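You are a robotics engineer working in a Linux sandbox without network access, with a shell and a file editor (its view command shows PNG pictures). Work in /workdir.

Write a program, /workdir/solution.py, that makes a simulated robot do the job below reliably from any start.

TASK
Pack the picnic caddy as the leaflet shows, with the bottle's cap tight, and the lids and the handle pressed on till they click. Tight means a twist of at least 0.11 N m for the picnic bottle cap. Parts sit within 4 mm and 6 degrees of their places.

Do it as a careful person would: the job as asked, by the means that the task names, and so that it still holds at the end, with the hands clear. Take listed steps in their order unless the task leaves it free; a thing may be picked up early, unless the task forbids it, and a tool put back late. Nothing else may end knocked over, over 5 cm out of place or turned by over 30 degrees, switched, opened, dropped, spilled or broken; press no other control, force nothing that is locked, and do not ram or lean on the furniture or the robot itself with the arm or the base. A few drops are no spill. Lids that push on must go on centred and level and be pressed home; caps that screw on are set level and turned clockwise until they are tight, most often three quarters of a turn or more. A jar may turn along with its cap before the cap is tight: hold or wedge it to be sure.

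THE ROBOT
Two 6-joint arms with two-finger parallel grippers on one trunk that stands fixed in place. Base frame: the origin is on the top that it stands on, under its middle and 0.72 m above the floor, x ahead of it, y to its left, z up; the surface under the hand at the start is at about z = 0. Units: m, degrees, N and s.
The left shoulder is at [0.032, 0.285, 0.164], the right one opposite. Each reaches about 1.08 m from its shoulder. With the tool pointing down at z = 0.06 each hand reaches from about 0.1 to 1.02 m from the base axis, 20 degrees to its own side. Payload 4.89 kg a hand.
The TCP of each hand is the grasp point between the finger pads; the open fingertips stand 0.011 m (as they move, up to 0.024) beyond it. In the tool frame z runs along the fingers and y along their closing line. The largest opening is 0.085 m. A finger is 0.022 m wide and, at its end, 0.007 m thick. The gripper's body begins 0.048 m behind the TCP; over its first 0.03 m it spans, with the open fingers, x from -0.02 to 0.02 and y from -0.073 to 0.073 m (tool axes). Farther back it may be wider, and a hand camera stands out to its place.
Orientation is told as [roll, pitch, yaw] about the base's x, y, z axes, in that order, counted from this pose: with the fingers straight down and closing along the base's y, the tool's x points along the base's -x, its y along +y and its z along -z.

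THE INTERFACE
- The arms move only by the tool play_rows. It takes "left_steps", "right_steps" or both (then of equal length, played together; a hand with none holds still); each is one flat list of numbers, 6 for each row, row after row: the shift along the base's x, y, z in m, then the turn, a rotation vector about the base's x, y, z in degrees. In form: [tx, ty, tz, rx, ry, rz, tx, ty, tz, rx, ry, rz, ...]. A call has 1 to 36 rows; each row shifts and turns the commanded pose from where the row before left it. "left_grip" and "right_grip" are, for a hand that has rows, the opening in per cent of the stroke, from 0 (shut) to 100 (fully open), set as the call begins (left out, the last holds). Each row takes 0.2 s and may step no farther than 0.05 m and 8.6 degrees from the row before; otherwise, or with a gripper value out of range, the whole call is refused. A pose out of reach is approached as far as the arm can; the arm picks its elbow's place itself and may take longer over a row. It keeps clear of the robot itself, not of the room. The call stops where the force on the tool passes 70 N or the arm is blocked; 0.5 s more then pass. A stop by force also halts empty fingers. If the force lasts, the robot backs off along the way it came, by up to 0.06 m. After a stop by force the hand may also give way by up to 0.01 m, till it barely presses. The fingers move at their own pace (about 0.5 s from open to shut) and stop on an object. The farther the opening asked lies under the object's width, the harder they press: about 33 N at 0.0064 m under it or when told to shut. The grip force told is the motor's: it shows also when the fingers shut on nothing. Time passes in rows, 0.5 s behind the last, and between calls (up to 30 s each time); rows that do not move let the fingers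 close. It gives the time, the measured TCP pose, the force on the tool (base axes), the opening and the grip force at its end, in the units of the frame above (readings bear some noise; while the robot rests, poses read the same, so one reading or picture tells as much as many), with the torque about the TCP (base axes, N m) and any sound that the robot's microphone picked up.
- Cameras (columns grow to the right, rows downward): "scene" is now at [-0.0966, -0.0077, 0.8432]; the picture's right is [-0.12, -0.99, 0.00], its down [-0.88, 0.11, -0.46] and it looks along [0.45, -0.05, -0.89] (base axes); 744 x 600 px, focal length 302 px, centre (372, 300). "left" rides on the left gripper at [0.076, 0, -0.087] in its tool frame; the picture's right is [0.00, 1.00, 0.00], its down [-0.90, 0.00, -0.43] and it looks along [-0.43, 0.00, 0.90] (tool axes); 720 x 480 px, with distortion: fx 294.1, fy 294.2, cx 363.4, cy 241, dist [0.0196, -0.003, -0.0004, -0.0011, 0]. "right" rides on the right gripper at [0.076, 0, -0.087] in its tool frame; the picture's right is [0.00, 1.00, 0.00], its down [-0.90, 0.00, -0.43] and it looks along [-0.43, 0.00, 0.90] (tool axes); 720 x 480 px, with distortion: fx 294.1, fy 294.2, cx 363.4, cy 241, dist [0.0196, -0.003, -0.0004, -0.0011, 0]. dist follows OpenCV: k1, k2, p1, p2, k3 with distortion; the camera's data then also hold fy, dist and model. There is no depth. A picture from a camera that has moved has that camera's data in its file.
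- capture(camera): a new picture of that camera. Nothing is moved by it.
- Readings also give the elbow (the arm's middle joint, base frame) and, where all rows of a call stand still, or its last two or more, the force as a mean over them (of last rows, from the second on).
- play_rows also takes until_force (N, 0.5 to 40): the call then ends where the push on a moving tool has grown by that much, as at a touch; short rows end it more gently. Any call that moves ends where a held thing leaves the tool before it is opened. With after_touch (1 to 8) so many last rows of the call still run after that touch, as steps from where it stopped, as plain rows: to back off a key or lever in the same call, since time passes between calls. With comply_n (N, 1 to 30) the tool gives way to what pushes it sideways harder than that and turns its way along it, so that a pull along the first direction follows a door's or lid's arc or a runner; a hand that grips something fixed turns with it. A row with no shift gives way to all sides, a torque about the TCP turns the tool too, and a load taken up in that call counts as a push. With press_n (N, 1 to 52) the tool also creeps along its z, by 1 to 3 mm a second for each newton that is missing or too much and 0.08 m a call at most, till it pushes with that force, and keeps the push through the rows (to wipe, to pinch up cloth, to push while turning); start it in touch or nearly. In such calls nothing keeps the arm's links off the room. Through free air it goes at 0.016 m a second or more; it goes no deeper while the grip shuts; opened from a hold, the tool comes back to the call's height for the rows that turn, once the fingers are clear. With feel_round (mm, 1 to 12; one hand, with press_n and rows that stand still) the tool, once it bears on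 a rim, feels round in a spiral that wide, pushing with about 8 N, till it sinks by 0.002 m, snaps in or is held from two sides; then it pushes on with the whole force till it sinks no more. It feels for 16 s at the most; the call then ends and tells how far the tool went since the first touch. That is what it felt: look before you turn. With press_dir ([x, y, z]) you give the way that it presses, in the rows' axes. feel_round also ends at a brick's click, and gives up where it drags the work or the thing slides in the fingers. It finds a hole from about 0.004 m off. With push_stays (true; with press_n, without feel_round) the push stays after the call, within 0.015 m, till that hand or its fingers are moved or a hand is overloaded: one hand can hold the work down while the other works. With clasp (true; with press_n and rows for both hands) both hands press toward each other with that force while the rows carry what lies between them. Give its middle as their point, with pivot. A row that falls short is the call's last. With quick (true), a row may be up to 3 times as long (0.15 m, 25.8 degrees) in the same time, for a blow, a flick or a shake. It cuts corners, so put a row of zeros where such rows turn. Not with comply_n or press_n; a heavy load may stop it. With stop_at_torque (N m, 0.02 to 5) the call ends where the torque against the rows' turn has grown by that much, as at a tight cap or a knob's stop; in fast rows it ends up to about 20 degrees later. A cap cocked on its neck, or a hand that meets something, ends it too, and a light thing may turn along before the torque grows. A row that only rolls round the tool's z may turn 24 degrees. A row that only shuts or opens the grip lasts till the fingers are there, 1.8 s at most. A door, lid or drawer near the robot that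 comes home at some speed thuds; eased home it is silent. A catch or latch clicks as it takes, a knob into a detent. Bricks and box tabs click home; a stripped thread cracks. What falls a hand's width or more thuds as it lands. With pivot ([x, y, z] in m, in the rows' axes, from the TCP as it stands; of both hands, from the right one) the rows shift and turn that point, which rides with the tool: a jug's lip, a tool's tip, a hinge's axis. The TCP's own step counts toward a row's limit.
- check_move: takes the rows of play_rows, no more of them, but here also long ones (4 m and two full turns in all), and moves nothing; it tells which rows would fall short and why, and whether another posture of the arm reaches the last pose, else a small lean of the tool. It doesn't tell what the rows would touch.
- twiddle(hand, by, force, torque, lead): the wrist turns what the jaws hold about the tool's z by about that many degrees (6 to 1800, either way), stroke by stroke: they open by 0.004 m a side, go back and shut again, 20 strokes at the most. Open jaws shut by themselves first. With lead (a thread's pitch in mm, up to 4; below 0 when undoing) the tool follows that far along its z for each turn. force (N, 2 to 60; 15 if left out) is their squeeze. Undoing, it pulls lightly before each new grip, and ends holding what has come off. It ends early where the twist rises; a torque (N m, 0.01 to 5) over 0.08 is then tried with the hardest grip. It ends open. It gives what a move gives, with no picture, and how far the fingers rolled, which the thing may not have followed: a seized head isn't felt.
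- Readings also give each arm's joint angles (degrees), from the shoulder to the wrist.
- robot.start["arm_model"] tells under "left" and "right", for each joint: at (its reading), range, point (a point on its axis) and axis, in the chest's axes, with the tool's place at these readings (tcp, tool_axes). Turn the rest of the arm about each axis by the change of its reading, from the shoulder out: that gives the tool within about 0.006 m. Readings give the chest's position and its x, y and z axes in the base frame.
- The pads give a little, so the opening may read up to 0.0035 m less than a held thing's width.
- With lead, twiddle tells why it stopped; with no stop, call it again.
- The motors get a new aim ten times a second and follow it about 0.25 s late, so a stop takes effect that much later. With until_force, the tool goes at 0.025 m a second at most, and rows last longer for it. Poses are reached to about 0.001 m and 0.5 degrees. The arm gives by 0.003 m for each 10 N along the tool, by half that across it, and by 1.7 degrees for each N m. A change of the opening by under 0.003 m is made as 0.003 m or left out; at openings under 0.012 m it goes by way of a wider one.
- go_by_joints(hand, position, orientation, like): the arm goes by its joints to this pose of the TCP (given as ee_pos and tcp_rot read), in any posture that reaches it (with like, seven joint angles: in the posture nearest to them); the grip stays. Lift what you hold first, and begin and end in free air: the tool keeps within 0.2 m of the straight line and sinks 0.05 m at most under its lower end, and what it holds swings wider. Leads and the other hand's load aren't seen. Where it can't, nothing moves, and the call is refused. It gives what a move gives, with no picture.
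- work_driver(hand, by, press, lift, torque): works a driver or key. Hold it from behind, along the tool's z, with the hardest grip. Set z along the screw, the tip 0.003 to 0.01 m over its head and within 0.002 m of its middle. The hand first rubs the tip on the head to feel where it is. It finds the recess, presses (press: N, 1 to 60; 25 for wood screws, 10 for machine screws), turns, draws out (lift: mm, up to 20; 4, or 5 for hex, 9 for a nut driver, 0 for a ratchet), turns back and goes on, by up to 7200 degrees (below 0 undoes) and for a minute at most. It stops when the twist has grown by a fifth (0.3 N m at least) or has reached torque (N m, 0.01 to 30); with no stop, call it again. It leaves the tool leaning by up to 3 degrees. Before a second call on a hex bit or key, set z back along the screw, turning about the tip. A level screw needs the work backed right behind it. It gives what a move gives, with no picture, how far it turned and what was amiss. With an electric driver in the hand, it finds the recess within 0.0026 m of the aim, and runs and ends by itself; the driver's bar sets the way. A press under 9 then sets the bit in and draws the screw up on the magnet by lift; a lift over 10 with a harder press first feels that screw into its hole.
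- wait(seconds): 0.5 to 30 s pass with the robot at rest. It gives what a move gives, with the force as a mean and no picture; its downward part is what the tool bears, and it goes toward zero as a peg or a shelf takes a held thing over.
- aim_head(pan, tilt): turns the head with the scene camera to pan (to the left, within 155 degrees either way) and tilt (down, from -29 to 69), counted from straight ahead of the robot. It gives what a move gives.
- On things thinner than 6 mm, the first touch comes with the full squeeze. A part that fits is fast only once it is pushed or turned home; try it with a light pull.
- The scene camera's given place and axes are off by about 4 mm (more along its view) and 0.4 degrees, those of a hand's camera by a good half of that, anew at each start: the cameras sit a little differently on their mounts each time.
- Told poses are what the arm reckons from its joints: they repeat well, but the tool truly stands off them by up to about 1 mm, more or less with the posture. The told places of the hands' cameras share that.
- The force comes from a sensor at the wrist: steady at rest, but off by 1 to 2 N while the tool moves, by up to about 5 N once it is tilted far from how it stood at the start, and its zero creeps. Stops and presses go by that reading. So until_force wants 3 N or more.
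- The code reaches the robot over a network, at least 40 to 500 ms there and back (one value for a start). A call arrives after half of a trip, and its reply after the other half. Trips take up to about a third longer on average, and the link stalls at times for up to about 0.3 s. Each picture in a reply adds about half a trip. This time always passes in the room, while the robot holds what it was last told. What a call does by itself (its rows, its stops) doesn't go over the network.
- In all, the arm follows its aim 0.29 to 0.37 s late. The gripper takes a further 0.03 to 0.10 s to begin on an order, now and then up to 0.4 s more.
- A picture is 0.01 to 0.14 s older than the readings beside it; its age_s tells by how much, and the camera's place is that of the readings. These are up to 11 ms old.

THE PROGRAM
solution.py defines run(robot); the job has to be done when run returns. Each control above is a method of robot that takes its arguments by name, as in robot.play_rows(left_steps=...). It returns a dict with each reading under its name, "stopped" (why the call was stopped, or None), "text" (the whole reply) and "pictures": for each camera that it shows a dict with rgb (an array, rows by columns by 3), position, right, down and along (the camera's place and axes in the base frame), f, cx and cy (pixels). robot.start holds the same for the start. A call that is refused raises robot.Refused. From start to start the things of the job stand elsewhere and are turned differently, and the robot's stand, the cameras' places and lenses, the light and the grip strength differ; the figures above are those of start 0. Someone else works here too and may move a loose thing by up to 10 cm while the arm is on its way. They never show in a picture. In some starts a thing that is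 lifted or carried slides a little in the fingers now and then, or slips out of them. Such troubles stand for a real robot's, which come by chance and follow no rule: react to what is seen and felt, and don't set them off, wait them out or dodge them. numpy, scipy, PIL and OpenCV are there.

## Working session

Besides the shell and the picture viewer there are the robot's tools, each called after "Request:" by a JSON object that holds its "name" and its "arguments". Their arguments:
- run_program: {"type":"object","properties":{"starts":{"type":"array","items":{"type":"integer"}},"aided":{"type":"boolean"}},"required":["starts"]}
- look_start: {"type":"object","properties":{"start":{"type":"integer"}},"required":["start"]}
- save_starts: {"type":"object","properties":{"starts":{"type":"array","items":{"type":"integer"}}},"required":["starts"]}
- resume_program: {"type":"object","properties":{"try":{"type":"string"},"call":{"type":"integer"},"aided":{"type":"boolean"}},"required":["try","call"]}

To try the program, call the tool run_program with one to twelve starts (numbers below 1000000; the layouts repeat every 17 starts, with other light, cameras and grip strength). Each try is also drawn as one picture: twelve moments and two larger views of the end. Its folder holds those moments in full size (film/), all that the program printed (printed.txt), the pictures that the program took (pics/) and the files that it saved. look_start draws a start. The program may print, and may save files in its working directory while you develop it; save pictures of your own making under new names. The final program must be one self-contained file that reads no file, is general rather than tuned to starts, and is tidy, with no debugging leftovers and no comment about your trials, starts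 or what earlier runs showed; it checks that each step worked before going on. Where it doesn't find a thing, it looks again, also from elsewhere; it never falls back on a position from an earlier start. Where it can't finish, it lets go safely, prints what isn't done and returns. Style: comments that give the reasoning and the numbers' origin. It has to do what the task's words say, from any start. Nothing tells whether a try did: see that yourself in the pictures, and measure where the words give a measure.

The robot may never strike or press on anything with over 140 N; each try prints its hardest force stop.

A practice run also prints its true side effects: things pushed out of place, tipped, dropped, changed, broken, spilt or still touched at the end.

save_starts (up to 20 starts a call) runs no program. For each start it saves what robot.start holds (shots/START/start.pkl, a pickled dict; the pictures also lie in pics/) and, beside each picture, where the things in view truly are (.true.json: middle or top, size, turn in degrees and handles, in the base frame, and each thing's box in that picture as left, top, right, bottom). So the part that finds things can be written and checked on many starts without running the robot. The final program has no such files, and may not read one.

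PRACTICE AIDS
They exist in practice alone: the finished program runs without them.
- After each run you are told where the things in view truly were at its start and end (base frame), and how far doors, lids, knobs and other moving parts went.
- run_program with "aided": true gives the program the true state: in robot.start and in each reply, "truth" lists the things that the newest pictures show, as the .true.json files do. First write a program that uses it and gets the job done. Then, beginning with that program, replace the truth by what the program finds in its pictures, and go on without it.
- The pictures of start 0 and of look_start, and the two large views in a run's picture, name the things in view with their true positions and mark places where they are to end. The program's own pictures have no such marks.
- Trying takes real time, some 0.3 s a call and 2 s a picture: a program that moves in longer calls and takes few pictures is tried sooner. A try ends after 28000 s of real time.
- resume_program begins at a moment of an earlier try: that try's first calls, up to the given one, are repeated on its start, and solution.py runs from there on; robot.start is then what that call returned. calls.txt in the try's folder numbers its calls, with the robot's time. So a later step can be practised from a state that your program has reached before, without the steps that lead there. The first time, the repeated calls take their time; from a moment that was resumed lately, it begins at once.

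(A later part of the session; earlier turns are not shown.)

Request:
{"name": "run_program", "arguments": {"starts": [14,15,16,3], "aided": true}}

```text
start 14: the program crashed; ended at 2975 s after 939 calls; force stops 0; side effects: picnic tub medium on the floor; picture: runs/030_start14/film.png
truly, at the start (base frame, m): picnic caddy middle [0.324, -0.241, 0.018], turned 160.0 degrees; small picnic tub middle [0.452, 0.019, 0.025], turned 70.0 degrees; medium picnic tub middle [0.1, 0.111, 0.03], turned 165.0 degrees; large picnic tub middle [0.186, 0.301, 0.035], turned -143.0 degrees; picnic bottle middle [0.583, -0.413, 0.083], turned -139.0 degrees; picnic beaker middle [0.539, -0.223, 0.034], turned 137.0 degrees; picnic beaker middle [0.322, 0.207, 0.034], turned 6.0 degrees; small tub lid middle [0.282, -0.054, 0.007], turned 178.0 degrees; medium tub lid middle [0.492, 0.225, 0.007], turned -52.0 degrees; large tub lid middle [0.063, -0.09, 0.007], turned -169.0 degrees; picnic bottle cap middle [0.237, -0.615, 0.011], turned 18.0 degrees; picnic gift box middle [0.71, -0.7, 0.105], turned -86.0 degrees; leaflet middle [0.679, 0.087, 0.133], turned -91.0 degrees
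truly, at the end (base frame, m): picnic caddy middle [0.324, -0.241, 0.018], turned 160.0 degrees; small picnic tub middle [0.415, -0.227, 0.031], turned 71.0 degrees; large picnic tub middle [0.263, -0.174, 0.041], turned 138.0 degrees; picnic bottle middle [0.387, -0.306, 0.089], turned -112.0 degrees; picnic beaker middle [0.236, -0.251, 0.077], turned 168.0 degrees; picnic beaker middle [0.236, -0.251, 0.04], turned -93.0 degrees; picnic fork middle [0.327, -0.297, 0.075], turned 160.0 degrees; picnic spoon middle [0.287, -0.282, 0.074], turned -20.0 degrees; small tub lid middle [0.415, -0.227, 0.053], turned 119.0 degrees; medium tub lid middle [0.492, 0.225, 0.007], turned -52.0 degrees; large tub lid middle [0.063, -0.09, 0.007], turned -169.0 degrees; picnic bottle cap middle [0.387, -0.306, 0.165], turned 114.0 degrees; caddy handle middle [0.42, -0.55, 0.108], turned -90.0 degrees
Setback: the cap has slipped out of the fingers.
Setback: the spoon has slipped out of the fingers.
Setback: the spoon was not between the fingers.
Setback: the fork has slipped out of the fingers.
Setback: the medium tub has slipped out of the fingers.
Setback: the medium tub is not where it was.
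Setback: cannot find the medium tub.
Setback: cannot find the medium tub.
Setback: cannot find the medium tub.
Setback: there is no way to take the medium tub.
Not done: pack the medium lid, press the medium lid home, pack the large lid, press the large lid home, pack the handle, press the handle home.
calls 939 shots 282 sim 2975s real 6873s
Traceback (most recent call last):
  File "solution.py", line 2052, in run
    try: _run(SPY)
         ~~~~^^^^^
  File "solution.py", line 2004, in run
    work(table)
    ~~~~^^^^^^^
  File "solution.py", line 1993, in work
    step(table, argument)
    ~~~~^^^^^^^^^^^^^^^^^
  File "solution.py", line 1846, in pack
    arms, seat = table.arms, seat_for(table, kind)
                             ~~~~~~~~^^^^^^^^^^^^^
  File "solution.py", line 1827, in seat_for
    place, depth = (host.height - 0.0095) * UP, 0.010
                    ^^^^^^^^^^^
AttributeError: 'NoneType' object has no attribute 'height'

start 15: the program ran to its end; ended at 1101 s after 602 calls; force stops 0; side effects: none; picture: runs/030_start15/film.png
truly, at the start (base frame, m): picnic caddy middle [0.289, -0.136, 0.018], turned 130.0 degrees; small picnic tub middle [0.539, 0.343, 0.025], turned -175.0 degrees; medium picnic tub middle [0.401, 0.171, 0.03], turned 78.0 degrees; large picnic tub middle [0.328, 0.285, 0.035], turned 73.0 degrees; picnic bottle middle [0.506, -0.055, 0.083], turned 129.0 degrees; picnic beaker middle [0.509, -0.165, 0.034], turned -69.0 degrees; picnic beaker middle [0.42, 0.071, 0.034], turned -176.0 degrees; picnic fork middle [0.282, -0.406, 0.074], turned -90.0 degrees; picnic spoon middle [0.278, -0.354, 0.073], turned -90.0 degrees; small tub lid middle [0.243, 0.208, 0.007], turned 174.0 degrees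; medium tub lid middle [0.177, 0.095, 0.007], turned -136.0 degrees; large tub lid middle [0.234, 0.442, 0.007], turned 142.0 degrees; picnic bottle cap middle [0.35, -0.497, 0.011], turned -112.0 degrees; caddy handle middle [0.42, -0.4, 0.108], turned -90.0 degrees; leaflet middle [0.685, 0.234, 0.133], turned -89.0 degrees; picnic gift box middle [0.71, -0.55, 0.105], turned -86.0 degrees
truly, at the end (base frame, m): picnic caddy middle [0.289, -0.136, 0.018], turned 130.0 degrees; small picnic tub middle [0.374, -0.169, 0.031], turned 89.0 degrees; medium picnic tub middle [0.323, -0.109, 0.036], turned 7.0 degrees; large picnic tub middle [0.271, -0.047, 0.041], turned 89.0 degrees; picnic bottle middle [0.312, -0.222, 0.089], turned 143.0 degrees; picnic beaker middle [0.208, -0.1, 0.04], turned -70.0 degrees; picnic beaker middle [0.209, -0.099, 0.077], turned 163.0 degrees; picnic fork middle [0.265, -0.185, 0.075], turned -50.0 degrees; picnic spoon middle [0.236, -0.151, 0.074], turned 130.0 degrees; small tub lid middle [0.374, -0.169, 0.053], turned -57.0 degrees; medium tub lid middle [0.323, -0.109, 0.063], turned -156.0 degrees; large tub lid middle [0.271, -0.047, 0.073], turned 21.0 degrees; picnic bottle cap middle [0.312, -0.222, 0.165], turned -7.0 degrees; caddy handle middle [0.289, -0.136, 0.11], turned 130.0 degrees
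Setback: the spoon has slipped out of the fingers.
Setback: the fork has slipped out of the fingers.
Setback: the large tub has slipped out of the fingers.
Setback: the small lid has slipped out of the fingers.
Setback: the handle has slipped out of the fingers.
The caddy is packed.
calls 602 shots 153 sim 1100s real 1059s

start 16: the program ran to its end; ended at 1587 s after 850 calls; force stops 0; side effects: none; picture: runs/030_start16/film.png
truly, at the start (base frame, m): picnic caddy middle [0.281, -0.241, 0.018], turned 146.0 degrees; small picnic tub middle [0.257, 0.168, 0.025], turned -84.0 degrees; medium picnic tub middle [0.331, 0.37, 0.03], turned 125.0 degrees; large picnic tub middle [0.426, -0.053, 0.035], turned 156.0 degrees; picnic bottle middle [0.519, -0.23, 0.083], turned 143.0 degrees; picnic beaker middle [0.187, -0.05, 0.034], turned -113.0 degrees; picnic beaker middle [0.222, 0.251, 0.034], turned 76.0 degrees; small tub lid middle [0.35, 0.16, 0.007], turned 180.0 degrees; medium tub lid middle [0.437, 0.177, 0.007], turned -91.0 degrees; large tub lid middle [0.256, 0.068, 0.007], turned -53.0 degrees; picnic bottle cap middle [0.443, -0.491, 0.011], turned -56.0 degrees; caddy handle middle [0.37, -0.45, 0.108], turned -90.0 degrees; leaflet middle [0.648, 0.132, 0.133], turned -87.0 degrees; picnic gift box middle [0.66, -0.6, 0.105], turned -86.0 degrees
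truly, at the end (base frame, m): picnic caddy middle [0.279, -0.241, 0.018], turned 145.0 degrees; medium picnic tub middle [0.304, -0.205, 0.036], turned 77.0 degrees; large picnic tub middle [0.238, -0.159, 0.041], turned 131.0 degrees; picnic bottle middle [0.324, -0.319, 0.089], turned 94.0 degrees; picnic beaker middle [0.191, -0.23, 0.04], turned -150.0 degrees; picnic beaker middle [0.19, -0.23, 0.077], turned 108.0 degrees; picnic fork middle [0.27, -0.294, 0.075], turned 145.0 degrees; picnic spoon middle [0.232, -0.27, 0.074], turned 146.0 degrees; small tub lid middle [0.37, -0.251, 0.053], turned -95.0 degrees; medium tub lid middle [0.304, -0.205, 0.063], turned -96.0 degrees; large tub lid middle [0.238, -0.159, 0.073], turned -99.0 degrees; picnic bottle cap middle [0.324, -0.319, 0.165], turned -16.0 degrees; caddy handle middle [0.418, -0.375, 0.009], turned 104.0 degrees
Setback: the spoon has slipped out of the fingers.
Setback: the fork has slipped out of the fingers.
Setback: the fork does not go into its place.
Setback: the medium tub has slipped out of the fingers.
Setback: the medium tub has slipped out of the fingers.
Setback: the large lid has slipped out of the fingers.
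Setback: the handle has slipped out of the fingers.
Setback: the handle was not between the fingers.
Setback: the handle was not between the fingers.
Setback: the handle was not between the fingers.
Setback: the handle was not between the fingers.
Setback: the handle was not between the fingers.
Setback: the handle was not between the fingers.
Not done: pack the handle, press the handle home.
calls 850 shots 199 sim 1587s real 1643s

start 3: the program ran to its end; ended at 1181 s after 553 calls; force stops 0; side effects: none; picture: runs/030_start3/film.png
truly, at the start (base frame, m): picnic caddy middle [0.319, -0.044, 0.018], turned 10.0 degrees; small picnic tub middle [0.429, 0.129, 0.025], turned 90.0 degrees; medium picnic tub middle [0.346, 0.328, 0.03], turned 117.0 degrees; large picnic tub middle [0.305, 0.138, 0.035], turned -92.0 degrees; picnic bottle middle [0.424, -0.203, 0.083], turned -100.0 degrees; picnic beaker middle [0.511, 0.047, 0.034], turned 131.0 degrees; picnic fork middle [0.282, -0.456, 0.074], turned -90.0 degrees; picnic spoon middle [0.278, -0.404, 0.073], turned -90.0 degrees; small tub lid middle [0.505, 0.223, 0.007], turned 86.0 degrees; medium tub lid middle [0.18, 0.139, 0.007], turned 2.0 degrees; large tub lid middle [0.173, 0.296, 0.007], turned 1.0 degrees; picnic bottle cap middle [0.315, -0.29, 0.011], turned 23.0 degrees; caddy handle middle [0.42, -0.45, 0.108], turned -90.0 degrees; leaflet middle [0.668, 0.211, 0.133], turned -92.0 degrees; picnic gift box middle [0.71, -0.6, 0.105], turned -86.0 degrees
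truly, at the end (base frame, m): picnic caddy middle [0.319, -0.044, 0.018], turned 10.0 degrees; small picnic tub middle [0.248, -0.1, 0.031], turned 63.0 degrees; medium picnic tub middle [0.327, -0.085, 0.036], turned 17.0 degrees; large picnic tub middle [0.405, -0.073, 0.041], turned -132.0 degrees; picnic bottle middle [0.234, -0.017, 0.089], turned -106.0 degrees; picnic beaker middle [0.391, 0.01, 0.077], turned 176.0 degrees; picnic beaker middle [0.391, 0.009, 0.04], turned 131.0 degrees; picnic fork middle [0.29, 0.0, 0.075], turned -170.0 degrees; picnic spoon middle [0.332, 0.011, 0.074], turned 10.0 degrees; small tub lid middle [0.248, -0.1, 0.053], turned 156.0 degrees; medium tub lid middle [0.327, -0.085, 0.063], turned 92.0 degrees; large tub lid middle [0.405, -0.073, 0.073], turned -62.0 degrees; picnic bottle cap middle [0.234, -0.017, 0.165], turned 35.0 degrees; caddy handle middle [0.319, -0.044, 0.11], turned 10.0 degrees
Setback: the spoon has slipped out of the fingers.
Setback: the fork has slipped out of the fingers.
Setback: the small tub has slipped out of the fingers.
Setback: the small tub is not where it was.
Setback: the large lid has slipped out of the fingers.
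Setback: the handle has slipped out of the fingers.
The caddy is packed.
calls 553 shots 148 sim 1181s real 1105s
```

```bash
cd /workdir && ./sm 030 && grep -n "DROP handle" -A70 runs/030_start16/log.txt | cut -c1-230 | sed 's/  */ /g' | head -90
```

```text
-- runs/030_start14
bottle <r0> z0;cap <r-15> DROP !!the cap has slipped out of the fingers;cap <r0> <r15> z0;tighten the cap <r0> turned 155 sank 0.94 TNone turned 365 sank 3.04 TNone turned 575 sank 4.34 TNone turned 714 sank 5.34 Tone;beaker <l0> z0;beaker <r0> z1;spoon <r0> DROP !!the spoon has slipped out of the fingers;spoon <r0> !!the spoon was not between the fingers;spoon <r0> z3;fork <r0> DROP !!the fork has slipped out of the fingers;fork <r0> z4;small tub <r0> z0;medium tub <r0> DROP (thud) !!the medium tub has slipped out of the fingers;medium tub <l-90> =>89 (thud, thud) <l60> !!the medium tub is not where it was !!cannot find the medium tub !!cannot find the medium tub !!cannot find the medium tub;medium tub !!SKIPPED medium tub !!there is no way to take the medium tub;large tub <r0> z0;small lid <r0> z1 (snap@25);medium lid
-- runs/030_start15
bottle <r0> z0;cap <r0> z0;tighten the cap <r0> turned 47 sank -0.0 TNone turned 257 sank 1.96 TNone turned 467 sank 3.76 TNone turned 677 sank 5.66 TNone turned 715 sank 5.66 Tone;beaker <r0> z0;beaker <r0> z0;spoon <r0> DROP !!the spoon has slipped out of the fingers;spoon <r0> z0;fork <r0> DROP (thud, thud) !!the fork has slipped out of the fingers;fork <r-60> =>0 z3 <r0> z0;small tub <l0> z0;medium tub <l0> z0;large tub <l0> LEFT !!the large tub has slipped out of the fingers;large tub <l45> =>0 <r0> <r-135> =>89 <l-60> z-2;small lid <r0> DROP !!the small lid has slipped out of the fingers;small lid <r0> <l15> z1 (snap@15);medium lid <l0> z1 (snap@25);large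 lid <r15> z1 (snap@25);handle <r10> DROP !!the handle has slipped out of the fingers;handle <r10> z3 (snap@15)
-- runs/030_start16
bottle <r0> z0;cap <r0> z0;tighten the cap <r0> turned 210 sank 2.43 TNone turned 420 sank 3.93 TNone turned 629 sank 6.43 TNone turned 716 sank 8.53 Tone;beaker <l0> z0;beaker <r0> z0;spoon <l0> DROP !!the spoon has slipped out of the fingers;spoon <l0> z-2;fork <l10> DROP (thud) !!the fork has slipped out of the fingers;fork <l-10> z22 z22 z21 z22 z22 z21 z22 z22 z21 z22 z22 z21 z21 z22 z21 z21 !!the fork does not go into its place;fork z51 z0;small tub <r0> z0;medium tub <r0> DROP !!the medium tub has slipped out of the fingers;medium tub <l45> =>0 <l0> <l0> (thud) LEFT !!the medium tub has slipped out of the fingers;medium tub <l0> <l-135> =>89 <l45> z1;large tub <r0> z0;small lid <r0> z1 (snap@25);medium lid <r0> z1 (snap@15);large lid <r0> LEFT !!the large lid has slipped out of the fingers;large lid <l0> <r0> z1 (snap@15);handle <r20> DROP (thud) !!the handle has slipped out of the fingers;handle <r60> !!the handle was not between the fingers;handle <r60> !!the handle was not between the fingers;handle <r60> !!the handle was not between the fingers;handle <r60> !!the handle was not between the fingers;handle <r-60> !!the handle was not between the fingers;handle <r60> !!the handle was not between the fingers
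-- runs/030_start3
bottle <r0> z-1;cap <l0> z0;tighten the cap <r0> turned 179 sank 1.75 TNone turned 389 sank 2.95 TNone turned 599 sank 4.85 TNone turned 727 sank 6.05 Tone;beaker <l0> z0;beaker <r20> z1;spoon <r0> DROP !!the spoon has slipped out of the fingers;spoon <l0> z-1;fork <r10> DROP !!the fork has slipped out of the fingers;fork <r-10> z2;small tub <r0> DROP !!the small tub has slipped out of the fingers;small tub <l0> !!the small tub is not where it was;small tub <l0> <r0> z-1;medium tub <l0> z0;large tub <l0> z0;small lid <l0> z1 (snap@15);medium lid <r0> z1 (snap@15);large lid <r0> DROP (thud) !!the large lid has slipped out of the fingers;large lid <r0> <r0> z1 (snap@15);handle <r10> DROP !!the handle has slipped out of the fingers;handle <r10> z4 (snap@25)
1416:DROP handle
1417-#716 t=1334 play_ r n=5 {'right_grip': 19.412} p=[ 337.2 -338.1 387.9] F=[0.8 1.6 0. ] T=[-0.2 0.11 -0.01] w=16.8/0 {'heard': 'thud'} 
1418- off [ 0.37 -0.25 0.27] [ 0.16 -0.13 0.12]
1419-#717 t=1336 play_ r n=2 {'right_grip': 4.118} p=[ 337.2 -338.2 387.9] F=[0.4 1.5 0.5] T=[-0.2 0.05 -0.01] w=3.2/0 
1420-#718 t=1338 wait r n=0 {'seconds': 2.0} p=[ 337.2 -338.2 387.9] F=[1. 1.8 0.4] T=[-0.23 0.13 -0.01] w=3.2/0 
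1421-#719 capture right shot164
1422- true [('handle', [0.418, -0.372, 0.009], 103.0, 92)]
1423-SETBACK the handle has slipped out of the fingers
1424-#721 t=1342 play_ r n=15 p=[ 350.4 -344.8 249.5] F=[ 0.4 1.4 -0.3] T=[-0.19 0.06 0. ] w=3.2/0 
1425- off [-0.22 0.77 -0.5 ] [-0.22 -0.28 0.07]
1426-#722 capture right shot165
1427-#724 t=1348 play_ r n=26 p=[ 350.9 -345.6 299.5] F=[0.2 1.2 0.3] T=[-0.12 0.02 -0.04] w=3.2/0 
1428- off [ 0.28 -0.03 -0.5 ] [-0.02 -0.1 0.17]
1429-#725 capture right shot166
1430-#727 t=1355 play_ r n=27 p=[ 350.1 -345.4 249.5] F=[0.1 1.8 0. ] T=[-0.24 0.02 -0.03] w=3.2/0 
1431- off [-0.52 0.17 -0.5 ] [-0.21 -0.08 -0.03]
1432-#728 capture right shot167
1433- search ['handle'] 3 1s [('handle', array([ 418., -372., 10.]), 92)]
1434- offers [(0.45, 'handle', [418.0, -372.0, 10.0], 92), (0.38, 'handle', [417.0, -373.0, 10.0], 92), (0.29, 'handle', [416.0, -365.0, 10.0], 92), (0.26, 'handle', [421.0, -382.0, 10.0], 92)]
1435-== pack the handle
1436-#729 t=1358 play_ r n=2 {'right_grip': 100.0} p=[ 350.1 -345.4 249.5] F=[-0.2 1.7 0.3] T=[-0.23 -0.01 -0.02] w=85.3/0 
1437- plan right lean 60 cost 6.48
1438-#731 t=1364 play_ r n=27 p=[ 442. -367.1 84.8] F=[1.4 3.6 1.2] T=[-0.39 0.05 0.11] w=85.3/0 
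1439- off [ 0.35 -0.46 -0.18] [ 0.21 -0.16 -0.11]
1440-#732 capture right shot168
1441- fit handle d=[ 0.06 -0.28 0. ] r=[-0. -0. -0.05] share=0.50 n=124 err=[-0.4 -0.5 0.5]
1442- fit handle d=[ 0.01 -0.28 0. ] r=[ 0. -0. -0.05] share=0.51 n=124 err=[-0.5 -0.5 0.5]
1443-#733 t=1366 play_ r n=3 p=[ 441.5 -366.7 69.9] F=[1.1 3.5 0.7] T=[-0.38 0.05 0.12] w=85.3/0 
1444- off [-0.17 0.24 -0.08] [-0.21 0.16 0.35]
1445-#734 capture right shot169
1446- fit handle d=[-2.87 0.03 0. ] r=[-0. 0. 0.39] share=0.45 n=109 err=[-3.3 -0.5 0.5]
1447- fit handle d=[-0.4 -0.18 0. ] r=[0. 0. 0.06] share=0.41 n=106 err=[-0.9 -0.7 0.5]
1448-#735 t=1367 play_ r n=2 p=[ 439.1 -366.6 70. ] F=[1.8 2.6 0.7] T=[-0.25 0.15 0.02] w=85.3/0 
1449- off [0.34 0.14 0.02] [-0.19 0.06 -0.04]
1450-#736 capture right shot170
1451- fit handle d=[ 0.27 -0.86 0. ] r=[ 0. 0. -0.29] share=0.47 n=106 err=[-3.1 -1.4 0.5]
1452- fit handle d=[ 0.27 -0.78 0. ] r=[ 0. 0. -0.3] share=0.47 n=106 err=[-3.1 -1.3 0.5]
1453-#737 t=1370 play_ r n=10 {'until_force': 6, 'right_grip': 49.412} p=[ 439.1 -367.5 30.8] F=[0.3 3.6 0.8] T=[-0.39 -0.02 0.17] w=42.0/0 
1454- off [0.04 0.22 0.82] [ 0.33 0.08 -0.26]
1455-#738 t=1372 play_ r n=8 {'until_force': 3} p=[ 439. -367.2 25.7] F=[0.7 3.5 0.5] T=[-0.38 0.05 0.14] w=42.0/0 
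1456- off [-0.06 0.52 -0.28] [-0.12 -0.23 0.15]
1457-#739 t=1374 play_ r n=2 {'right_grip': 23.529} p=[ 439. -367.1 25.8] F=[0.6 3.3 0.8] T=[-0.34 -0.05 0.12] w=31.9/33 
1458-#740 t=1375 play_ r n=2 {'right_grip': 49.412} p=[ 439. -367.1 25.8] F=[0.1 3.6 0.7] T=[-0.38 -0.06 0.15] w=41.6/0 
1459-#741 t=1377 play_ r n=6 p=[ 438.9 -367.7 85.1] F=[1.4 3.5 0.2] T=[-0.4 0.14 0.09] w=41.6/0 
1460- off [-0.16 0.02 0.12] [-0.11 0.08 0.2 ]
1461-SETBACK the handle was not between the fingers
1462-#743 t=1382 play_ r n=21 p=[ 415.1 -373.5 250.3] F=[-0.1 0.5 0.1] T=[-0.04 -0.01 -0.02] w=41.6/0 
1463- off [ 0.16 -0.14 0.3 ] [-0.18 0.26 -0.1 ]
1464-#744 capture right shot171
1465-#746 t=1390 play_ r n=32 p=[ 414.8 -373.8 299.1] F=[0. 1. 0.1] T=[-0.11 0.02 -0.03] w=41.6/0 
1466- off [-0.14 -0.44 -0.9 ] [-0.15 -0.17 -0.2 ]
1467-#747 capture right shot172
1468-#749 t=1397 play_ r n=32 p=[ 415.3 -374.1 250. ] F=[-0.1 1.2 0.5] T=[-0.17 -0.01 0. ] w=41.6/0 
1469- off [ 0.36 -0.74 0. ] [0.07 0.21 0.3 ]
1470-#750 capture right shot173
1471- search ['handle'] 3 1s [('handle', array([ 418., -372., 10.]), 92)]
1472- offers [(0.49, 'handle', [418.0, -372.0, 10.0], 92), (0.38, 'handle', [416.0, -370.0, 10.0], 92), (0.35, 'handle', [418.0, -377.0, 10.0], 92), (0.27, 'handle', [413.0, -359.0, 10.0], 92)]
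1473-== pack the handle
1474-#751 t=1400 play_ r n=2 {'right_grip': 100.0} p=[ 415.3 -374.1 250. ] F=[-0.1 1.8 0.2] T=[-0.24 0. 0. ] w=85.3/0 
1475- plan right lean 60 cost 6.48
1476-#753 t=1407 play_ r n=30 p=[ 442.1 -366. 84.4] F=[1.5 3.8 0.7] T=[-0.41 0.13 0.15] w=85.3/0 
1477- off [ 0.11 0.66 -0.58] [-0.01 0.41 -0.18]
1478-#754 capture right shot174
1479- fit handle d=[-0.57 -0.53 0. ] r=[ 0. 0. -0.25] share=0.41 n=124 err=[-0.7 -0.9 0.5]
1480- fit handle d=[-0.42 -0.09 0. ] r=[ 0. 0. -0.08] share=0.41 n=124 err=[-0.5 -0.5 0.5]
1481-#755 t=1409 play_ r n=3 p=[ 441.3 -368. 70.5] F=[1.1 3.7 1.2] T=[-0.39 0.04 0.14] w=85.3/0 
1482- off [-0.14 -0.7 0.52] [-0.08 -0.02 0.07]
1483-#756 capture right shot175
1484- fit handle d=[-2.59 -0.14 0. ] r=[ 0. -0. 0.26] share=0.42 n=109 err=[-3.3 -1. 0.5]
1485- fit handle d=[-0.3 0.06 0. ] r=[-0. -0. 0.02] share=0.42 n=106 err=[-1. -0.9 0.5]
1486-#757 t=1412 play_ r n=10 {'until_force': 6, 'right_grip': 49.412} p=[ 442. -366.3 29.7] F=[1.8 3.7 0.9] T=[-0.42 0.13 0.12] w=42.0/0 
```

View /workdir/runs/030_start16/film.png

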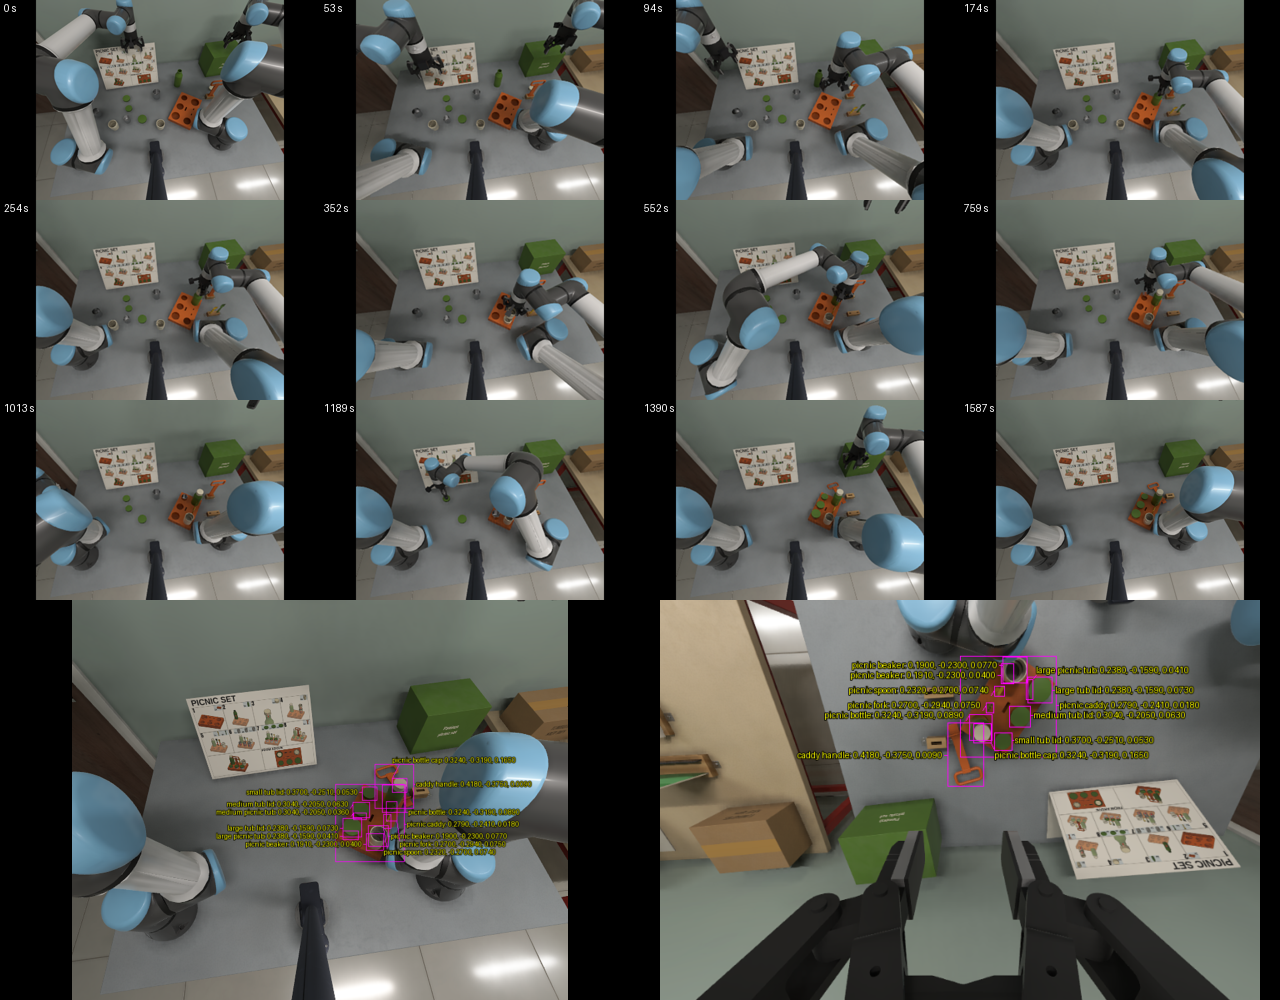

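```bash
cd /workdir && export OMP_NUM_THREADS=1 OPENBLAS_NUM_THREADS=1 && cat dev/shots.py; cd dev && python shots.py 030_start16 168 169 165 167
```

```text
# python shots.py RUN i j k .. : crops of the shots with their fits
from vis import *
D=pickle.load(open(f'/workdir/runs/{sys.argv[1]}/data.pkl','rb'))['shots']; out=[]
class C0(Camera):
    def __init__(s): s.greys=[]
for i in map(int,sys.argv[2:]):
    s=dict(D[i]); s['pic']=dict(s['pic'],rgb=cv2.imdecode(s['pic']['rgb'],1)); c=C0()
    c.seat=s['seat'] if 'seat' in s else next(d['seat'] for d in D if d['cam']==s['cam'] and 'seat' in d)
    v=mkview(s,{s['cam']:c}); T=[Thing(*t) for t in s.get('things',[])]; F=[Thing(f['kind'],f['after']) for f in s.get('fits',[]) if f['kind']!='caddy']
    out.append(overlay(v,T,3,(apply(v.tool,0.04*UP),640,640),[F[0],F[-1]] if F else [Thing('rack',np.eye(4))],False))
sheet(out,2 if len(out)<5 else 3,'/tmp/a.png')
```

```bash
cd /workdir && grep -n "DROP medium tub" -A110 runs/030_start14/log.txt | grep -v " off " | cut -c1-250 | sed 's/  */ /g' | head -90
```

```text
722:DROP medium tub
723-#383 t=797 play_ r n=5 {'right_grip': 62.353} p=[176.4 65.6 161.3] F=[-0.3 0. 0.8] T=[-0.02 -0.05 -0.01] w=53.6/0 {'heard': 'thud'} 
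725-#384 t=798 play_ r n=2 {'right_grip': 47.059} p=[176.3 65.6 161.2] F=[-0.4 0.3 0.8] T=[-0.06 -0.06 -0.01] w=40.3/0 
726-#385 t=801 wait r n=0 {'seconds': 2.0} p=[176.3 65.6 161.3] F=[-0.4 0.2 0.7] T=[-0.04 -0.07 -0.01] w=40.3/0 
727-#386 capture right shot104
728- true [('medium tub', [0.175, 0.132, 0.024], 134.0, 90)]
729-SETBACK the medium tub has slipped out of the fingers
730-#388 t=807 play_ r n=19 p=[176.2 65.3 250. ] F=[0.5 0.2 0.5] T=[-0.03 0.05 -0.02] w=40.3/0 
732-#389 capture right shot105
733-#391 t=813 play_ r n=21 p=[175.5 66. 300. ] F=[-0.1 0. 0.4] T=[-0.01 -0.02 -0.03] w=40.3/0 
735-#392 capture right shot106
736-#394 t=818 play_ r n=21 p=[176.2 65.6 249.9] F=[0.3 0.2 1.2] T=[-0.02 0.02 0. ] w=40.3/0 
738-#395 capture right shot107
739- search ['medium tub'] 3 3s [('medium tub', array([175., 131., 24.]), 90)]
740- offers [(0.46, 'medium tub', [175.0, 131.0, 24.0], 90), (0.45, 'medium tub', [175.0, 132.0, 24.0], 90), (0.3, 'medium tub', [179.0, 138.0, 24.0], 90), (0.26, 'medium tub', [84.0, 19.0, 24.0], 90)]
741-== pack the medium tub
742-#396 t=836 play_ r n=22 p=[ 293.6 -362.3 700.3] F=[0.5 0.3 0.7] T=[-0.05 0.07 -0.01] w=40.3/0 
744-#397 t=837 play_ l n=2 {'left_grip': 100.0} p=[293.5 362.3 700.2] F=[-0.2 -0.4 0. ] T=[ 0.09 -0.05 -0.01] w=85.3/0 
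745- plan left lean -90 cost 1.04
746-#399 t=844 play_ l n=25 p=[174.4 131.5 92.8] F=[ 0.2 -0.3 0.2] T=[0.05 0.01 0.01] w=85.3/0 
748-#400 capture left shot108
749- fit medium tub d=[-0.99 0.9 0. ] r=[0. 0. 1.78] share=0.37 n=105 err=[-1.2 0.2 0.2]
750- fit medium tub d=[-0.96 0.84 0. ] r=[0. 0. 1.7] share=0.37 n=105 err=[-1.2 0.1 0.2]
751-#401 t=846 play_ l n=3 p=[174.6 131.9 78. ] F=[ 0.2 -0.3 0.1] T=[ 0.07 -0.01 0.02] w=85.3/0 
753-#402 capture left shot109
754- fit medium tub d=[0.98 1.62 0. ] r=[ 0. 0. -1.53] share=0.32 n=105 err=[-0.2 1.8 0.2]
755- fit medium tub d=[0.14 0.08 0. ] r=[-0. 0. -0.43] share=0.35 n=105 err=[-1.1 0.3 0.2]
756-#403 t=849 play_ l n=10 {'until_force': 6, 'left_grip': 68.706} p=[174.1 131.8 37.6] F=[ 0.4 -0.3 0.1] T=[0.08 0.05 0.01] w=58.3/0 
758-#404 t=850 play_ l n=2 {'left_grip': 47.529} p=[174. 131.9 37.7] F=[ 0. -0.5 -0.1] T=[ 0.1 -0.01 0. ] w=47.7/33 
759-#405 t=853 play_ l n=8 p=[173.9 131.9 92.8] F=[-0.3 -0.4 -0.5] T=[ 0.09 -0.06 0. ] w=47.7/33 
761- stopover [510.25 500. 24.2 ] 89.99999999999999
762-#407 t=859 play_ l n=25 p=[540.6 500.5 118.1] F=[ 0.3 -0.7 0.4] T=[0.12 0.04 0.01] w=47.7/32 
764-#408 t=862 play_ l n=8 {'until_force': 8} p=[539.8 500.4 77.1] F=[0.3 0.2 0.2] T=[-0.01 0.02 0.02] w=47.7/33 
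766-#409 t=864 play_ l n=5 {'until_force': 4} p=[539.9 500.4 70.8] F=[ 0.1 -0.5 0.1] T=[0.1 0.01 0.03] w=47.7/33 
768- foot [-0.32 0.01 33.05]
769-#410 t=866 play_ l n=3 {'until_force': 4} p=[540.6 500. 67.9] F=[-0.3 -0.4 0.3] T=[ 0.07 -0.04 0.03] w=47.7/33 
771- foot [ 0.38 -0.39 30.15]
772-#411 t=867 play_ l n=3 {'until_force': 4} p=[540. 500.2 64.6] F=[-0.3 0.4 -0.1] T=[-0.02 -0.03 0.01] w=47.7/32 
774- foot [-0.22 -0.19 26.85]
775-#412 t=872 play_ l n=19 {'until_force': 4} p=[540.1 500.5 30.4] F=[-0.1 -0.3 -0.5] T=[ 0.05 -0.03 0.01] w=47.7/33 
777-#413 t=873 play_ l n=2 {'left_grip': 68.706} p=[540.1 500.5 30.4] F=[-0.6 -0.2 0.1] T=[ 0.05 -0.11 0.01] w=58.3/0 {'heard': 'thud, thud'} 
778-#414 t=876 play_ l n=6 p=[540. 500.6 85.8] F=[ 0. 0.1 -0.2] T=[ 0. 0. -0.02] w=58.3/0 
780-#415 t=884 play_ l n=2 {'left_grip': 100.0} p=[539.9 500.5 85.7] F=[ 0.6 -0.1 -0.1] T=[ 0.01 0.08 -0.02] w=85.3/0 
781- plan left lean 60 cost 3.56
782-#417 t=892 play_ l n=36 p=[570.3 501.2 103.4] F=[-0.1 -0.7 -0.4] T=[ 0.09 -0.03 -0.03] w=85.3/0 
783-#418 t=894 play_ l n=5 p=[572.3 499.8 91. ] F=[ 0.6 -0.9 0.4] T=[ 0.15 0.01 -0.04] w=85.3/0 
785-#419 capture left shot110
786- fit medium tub d=[-0.62 4.9 0. ] r=[ 0. -0. -0.04] share=0.26 n=47 err=[-166.7 -340. 714.2]
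787- fit medium tub d=[-0.57 -0.12 0. ] r=[-0. 0. 0.13] share=0.10 n=48 err=[-166.7 -345. 714.2]
788-#420 t=896 play_ l n=3 p=[572.6 504.9 76.6] F=[ 0.2 -0.8 0.6] T=[ 0.12 -0.06 -0.04] w=85.3/0 
790-#421 capture left shot111
791- fit medium tub d=[-1.44 1.11 0. ] r=[-0. 0. 0.29] share=0.25 n=47 err=[-168.2 -338.9 714.2]
792- fit medium tub d=[-0.77 0.38 0. ] r=[-0. 0. 1.59] share=0.19 n=47 err=[-167.5 -339.6 714.2]
793-#422 t=898 play_ l n=2 p=[570. 506.6 75.6] F=[ 0.4 -1.4 0. ] T=[ 0.2 0.02 -0.09] w=85.3/0 
795-#423 capture left shot112
796- fit medium tub d=[-1.86 0.43 0. ] r=[-0. 0. -0.23] share=0.25 n=48 err=[-170. -338.4 714.2]
797- fit medium tub d=[-0.13 0.33 0. ] r=[-0. 0. -0.05] share=0.23 n=48 err=[-168.3 -338.6 714.2]
798-SETBACK the medium tub is not where it was
799-#425 t=904 play_ l n=24 p=[537.9 505.5 250.3] F=[ 0.3 0.4 -0.7] T=[-0.02 0.02 0. ] w=85.3/0 
801-#426 capture left shot113
802-#428 t=912 play_ l n=31 p=[538.1 506.2 300.5] F=[ 0. -0.4 -0.4] T=[ 0.08 -0.02 -0.01] w=85.3/0 
804-#429 capture left shot114
805-#431 t=920 play_ l n=31 p=[537.7 506.9 250.1] F=[ 0. -0.4 -0.4] T=[ 0.08 -0.02 0.02] w=85.3/0 
807-#432 capture left shot115
808- search ['medium tub'] 3 4s []
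809- offers [(0.36, 'medium tub', [736.0, 327.0, 55.0], 47), (0.35, 'medium tub', [736.0, 336.0, 54.0], 47), (0.3, 'medium tub', [416.0, 506.0, 24.0], 90), (0.3, 'medium tub', [413.0, 447.0, 24.0], 90)]
810-#434 t=931 play_ r n=25 p=[389.3 220.2 250.5] F=[0.8 0. 0.9] T=[ 0. 0.1 -0.01] w=40.3/0 
812-#435 capture right shot116
813-#437 t=937 play_ r n=21 p=[390.3 220.1 299.6] F=[0.4 0.2 0.4] T=[-0.03 0.05 -0.02] w=40.3/0 
815-#438 capture right shot117
816-#440 t=943 play_ r n=21 p=[390.8 219.5 249.1] F=[0.2 0.3 1.1] T=[-0.05 0.02 0. ] w=40.3/0 
818-#441 capture right shot118
819- search ['medium tub'] 6 11s []
820- offers [(0.33, 'medium tub', [737.0, 336.0, 53.0], 47), (0.26, 'medium tub', [413.0, 447.0, 24.0], 90), (0.25, 'medium tub', [718.0, 337.0, 74.0], 47), (0.24, 'medium tub', [672.0, 447.0, 24.0], 90)]
821-#443 t=959 play_ l n=14 p=[464.7 539.5 370.1] F=[ 0.1 -0.6 -0.8] T=[ 0.09 0.01 -0.02] w=85.3/0 
823-#444 capture left shot119
824-#446 t=967 play_ l n=32 p=[464.8 539.4 369.6] F=[ 0.1 -0.2 -0.1] T=[0.02 0.01 0.02] w=85.3/0 
826-#447 capture left shot120
827-#449 t=975 play_ l n=32 p=[464.3 539.7 369.1] F=[ 0.6 0.2 -0.3] T=[-0.02 0.07 0. ] w=85.3/0 
829-#450 capture left shot121
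830-#452 t=983 play_ l n=32 p=[464.4 539.7 371.2] F=[ 0.3 0.1 -0.7] T=[0. 0.02 0.02] w=85.3/0 
832-#453 capture left shot122
```

View /tmp/a.png

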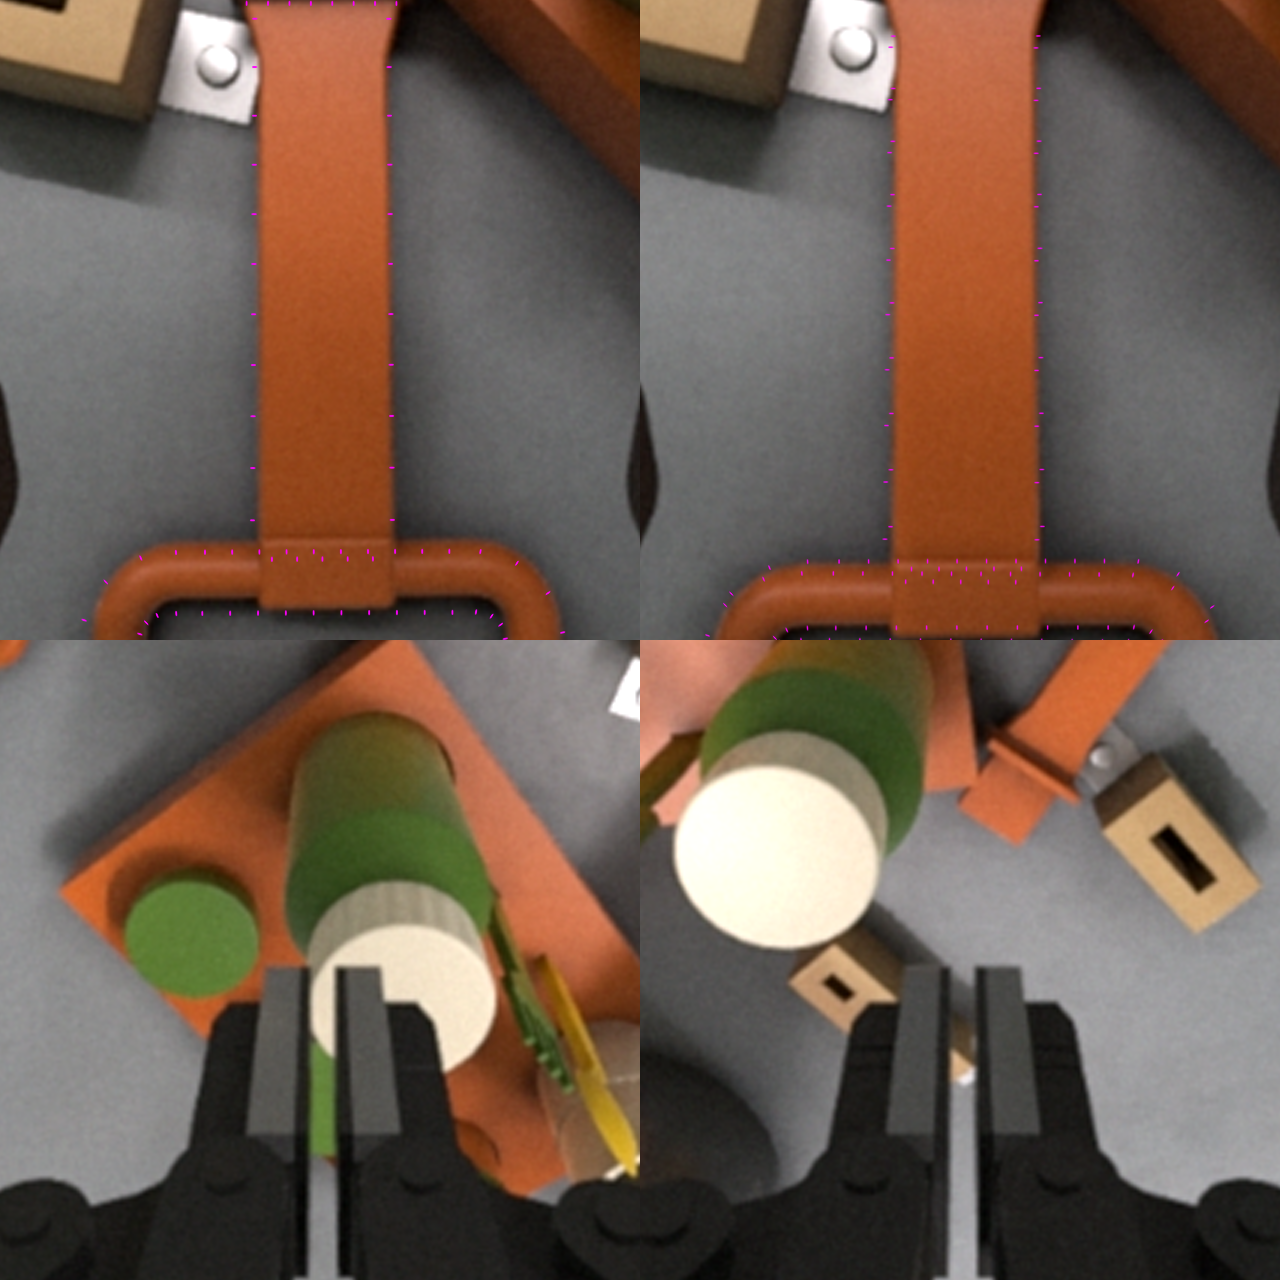

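```bash
cd /workdir && awk '/DROP handle/{f=1} f' runs/030_start16/log.txt | grep -E "right_grip': 23|plan|true" | cut -c1-200 | sed 's/  */ /g'; echo; grep -n "DROP fork" -A75 runs/030_start16/log.txt | grep -v " off \| foot " | cut -c1-220 | sed 's/  */ /g' | head -64
```

```text
 true [('handle', [0.418, -0.372, 0.009], 103.0, 92)]
 plan right lean 60 cost 6.48
#739 t=1374 play_ r n=2 {'right_grip': 23.529} p=[ 439. -367.1 25.8] F=[0.6 3.3 0.8] T=[-0.34 -0.05 0.12] w=31.9/33 
 plan right lean 60 cost 6.48
#759 t=1415 play_ r n=2 {'right_grip': 23.529} p=[ 440.3 -368.4 25.8] F=[2. 3. 1.2] T=[-0.33 0.12 0.07] w=31.9/33 
 plan right lean 60 cost 6.47
#781 t=1458 play_ r n=2 {'right_grip': 23.529} p=[ 439.2 -369. 25.9] F=[1.9 3.4 1.1] T=[-0.37 0.1 0.07] w=31.9/33 
 plan right lean 60 cost 6.48
#803 t=1501 play_ r n=2 {'right_grip': 23.529} p=[ 439.4 -369.1 26. ] F=[0.6 3.2 0.9] T=[-0.38 -0.02 0.1 ] w=31.9/33 
 plan right lean -60 cost 7.86
#823 t=1539 play_ r n=2 {'right_grip': 23.529} p=[ 443. -368.1 25.8] F=[1.2 3.2 1.4] T=[-0.32 0.03 0.09] w=31.5/33 
 plan right lean 60 cost 6.48
#845 t=1578 play_ r n=2 {'right_grip': 23.529} p=[ 439.6 -370.2 26.4] F=[0.3 3.6 0.5] T=[-0.4 -0.04 0.15] w=31.9/33 

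464:DROP fork
465-#249 t=470 play_ l n=5 {'left_grip': 10.588} p=[ 242.8 -431.4 224.1] F=[ 0.7 0.2 -0.4] T=[-0.04 0.12 -0.02] w=10.1/0 {'heard': 'thud'} 
467-#250 t=471 play_ l n=2 {'left_grip': 0.0} p=[ 242.9 -431.4 224.1] F=[ 0.5 0.2 -0.3] T=[-0.04 0.1 -0.01] w=0.0/26 
468-#251 t=474 wait r n=0 {'seconds': 2.0} p=[ 271.3 -304. 699.6] F=[-0.4 1.7 -0.1] T=[-0.21 -0.05 -0.02] w=65.9/0 
469-#252 capture left shot67
470- true [('fork', [0.226, -0.455, 0.073], -90.0, 4)]
471-SETBACK the fork has slipped out of the fingers
472-#254 t=478 play_ l n=16 p=[ 211.6 -284. 249.2] F=[ 0.5 -0.3 -0.2] T=[0.02 0.08 0.01] w=0.0/27 
474-#255 capture left shot68
475-#257 t=486 play_ l n=34 p=[ 211.4 -284.2 299.9] F=[ 0.4 -0.5 0.1] T=[0.06 0.08 0.01] w=0.0/27 
477-#258 capture left shot69
478-#260 t=494 play_ l n=36 p=[ 264.1 -250.7 273. ] F=[ 0.6 -0.1 0.5] T=[0. 0.11 0.01] w=0.0/27 
479-#261 t=496 play_ l n=4 p=[ 211.8 -283.5 250.1] F=[0.8 0.4 0.2] T=[-0.06 0.15 0.02] w=0.0/27 
481-#262 capture left shot70
482- search ['fork'] 3 2s []
483- offers [(0.27, 'fork', [223.0, -460.0, 74.0], 180), (0.21, 'fork', [216.0, -486.0, 73.0], 2), (0.2, 'fork', [223.0, -462.0, 73.0], 1), (0.2, 'fork', [208.0, -502.0, 73.0], 1)]
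484- search ['fork'] 3 2s []
485- offers [(0.27, 'fork', [223.0, -460.0, 74.0], 180), (0.21, 'fork', [216.0, -486.0, 73.0], 2), (0.2, 'fork', [223.0, -462.0, 73.0], 1), (0.2, 'fork', [208.0, -502.0, 73.0], 1)]
486-#264 t=507 play_ r n=27 p=[ 419.3 -285.6 370.1] F=[-0.4 0.8 0.3] T=[-0.07 -0.07 0. ] w=65.9/0 
488-#265 capture right shot71
489-#267 t=512 play_ r n=23 p=[ 419.9 -285.2 369.4] F=[0. 0.9 0.2] T=[-0.09 -0.01 -0.01] w=65.9/0 
491-#268 capture right shot72
492-#270 t=519 play_ r n=25 p=[ 419.9 -286.6 370. ] F=[-0.4 0.5 0. ] T=[-0.04 -0.04 -0.04] w=65.9/0 
494-#271 capture right shot73
495-#273 t=523 play_ r n=18 p=[ 420.1 -285.8 370.5] F=[-0.3 0.8 -0.1] T=[-0.1 -0.05 -0.02] w=65.9/0 
497-#274 capture right shot74
498- search ['fork'] 7 1s [('fork', array([ 226., -456., 73.]), 4)]
499-== pack the fork
500-#275 t=528 play_ r n=13 p=[ 233.4 -253.2 699.9] F=[ 0.5 0.5 -0.8] T=[-0.05 0.09 0. ] w=65.9/0 
502-#276 t=530 play_ l n=2 {'left_grip': 100.0} p=[ 211.6 -283.6 249.9] F=[1.1 0.1 0.6] T=[-0.01 0.19 0.02] w=85.3/0 
503- plan left lean -10 cost 3.5
504-#278 t=532 play_ l n=10 p=[ 221.8 -452.3 194.2] F=[0.5 0.5 0.2] T=[-0.09 0.09 -0.01] w=85.3/0 
506-#279 capture left shot75
507- fit fork d=[ 0. 0.68 -0. ] r=[0.31 0. 1.07] share=0.63 n=41 err=[ 0.7 -0.6 -0.1]
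508- fit fork d=[ 0. 0.68 -0. ] r=[0.31 0. 1.08] share=0.63 n=41 err=[ 0.7 -0.6 -0.1]
509- fit fork d=[ 0.15 -6.63 -0.31] r=[5.44 0. 2.63] share=0.74 n=51 err=[ 0.5 -0.7 -0.1]
510- fit fork d=[ 0. -2.4 -0. ] r=[-0.01 0. -0.06] share=0.15 n=49 err=[ 4.7 -0.7 0. ]
511- fit fork d=[-0.03 8.25 -0.25] r=[-4.88 0. 0.56] share=0.65 n=51 err=[ 1.1 -0.6 0.2]
512- fit fork d=[ 0. 0.42 -0. ] r=[-0.08 0. -0.03] share=0.04 n=49 err=[-6.6 -0.4 -0.9]
513-#280 t=534 play_ l n=3 p=[ 222.4 -452.5 178.7] F=[0.6 0.2 0.2] T=[-0.03 0.09 -0.01] w=85.3/0 
515-#281 capture left shot76
516- fit fork d=[ 0.01 0.27 -0. ] r=[ 0.56 -0. 1.12] share=0.64 n=41 err=[ 0.8 -0.7 -0.1]
517- fit fork d=[ 0.01 0.28 -0. ] r=[0.56 0. 1.13] share=0.64 n=41 err=[ 0.8 -0.7 -0.1]
518- fit fork d=[ 0. -6.12 -0.01] r=[1.14 0. 0.2 ] share=0.17 n=49 err=[ 1.5 -0.7 0.2]
519- fit fork d=[ 0. -2.17 -0. ] r=[-0.11 0. -0.05] share=0.09 n=49 err=[ 5.4 -0.6 0. ]
520- fit fork d=[-0.08 7.21 -0.21] r=[-4.55 -0. 1.66] share=0.55 n=51 err=[ 0.6 -0.7 0.1]
521- fit fork d=[ 0. 0.17 -0. ] r=[-0.04 -0. -0.06] share=0.04 n=49 err=[-6.4 -0.9 -0.8]
522-#282 t=537 play_ l n=10 {'until_force': 6, 'left_grip': 30.588} p=[ 222.1 -452.5 138.1] F=[ 0.5 0.6 -0.2] T=[-0.09 0.08 0. ] w=26.5/0 
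524-#283 t=538 play_ l n=2 {'left_grip': 0.0} p=[ 223.3 -452.2 138.4] F=[3.7 0.2 0.4] T=[-0.01 0.06 -0.19] w=4.0/29 
525-#284 t=541 play_ l n=8 p=[ 222.4 -452. 193. ] F=[ 0.8 0.2 -0.8] T=[-0.06 0.12 -0.02] w=2.7/28 
527-#286 t=548 play_ l n=30 p=[ 272.6 -298.6 224.4] F=[ 0.5 -0.6 0.6] T=[0.06 0.09 0.02] w=2.7/29 
529-#287 capture left shot77
530- fit fork d=[-0.06 -0.37 -0. ] r=[ 0.17 -0.02 -0. ] share=0.16 n=33 err=[ 0.4 -0.3 20.8]
531- fit caddy d=[ 0.32 -0.25 0.11] r=[0. 0. 0.04] share=0.92 n=181 err=[-0.5 -0.3 0.1]
532-#288 t=550 play_ l n=8 {'until_force': 8} p=[ 272.6 -297. 184.7] F=[ 0.4 -0.8 0.1] T=[0.09 0.09 0.01] w=2.7/29 
534-#289 capture left shot78
535- fit caddy d=[ 0.05 0.25 -0.07] r=[0. 0. 0.01] share=0.92 n=160 err=[-0.7 -0.5 0.1]
536-#290 t=552 play_ l n=5 {'until_force': 4} p=[ 272.9 -297.4 177.4] F=[ 0.6 -0.9 0. ] T=[0.11 0.12 0.02] w=2.7/29 
539-#291 t=554 play_ l n=3 {'until_force': 4} p=[ 273. -296.5 175.4] F=[ 0.8 -1.1 0.4] T=[-0.03 0.08 0.03] w=2.7/29 
```

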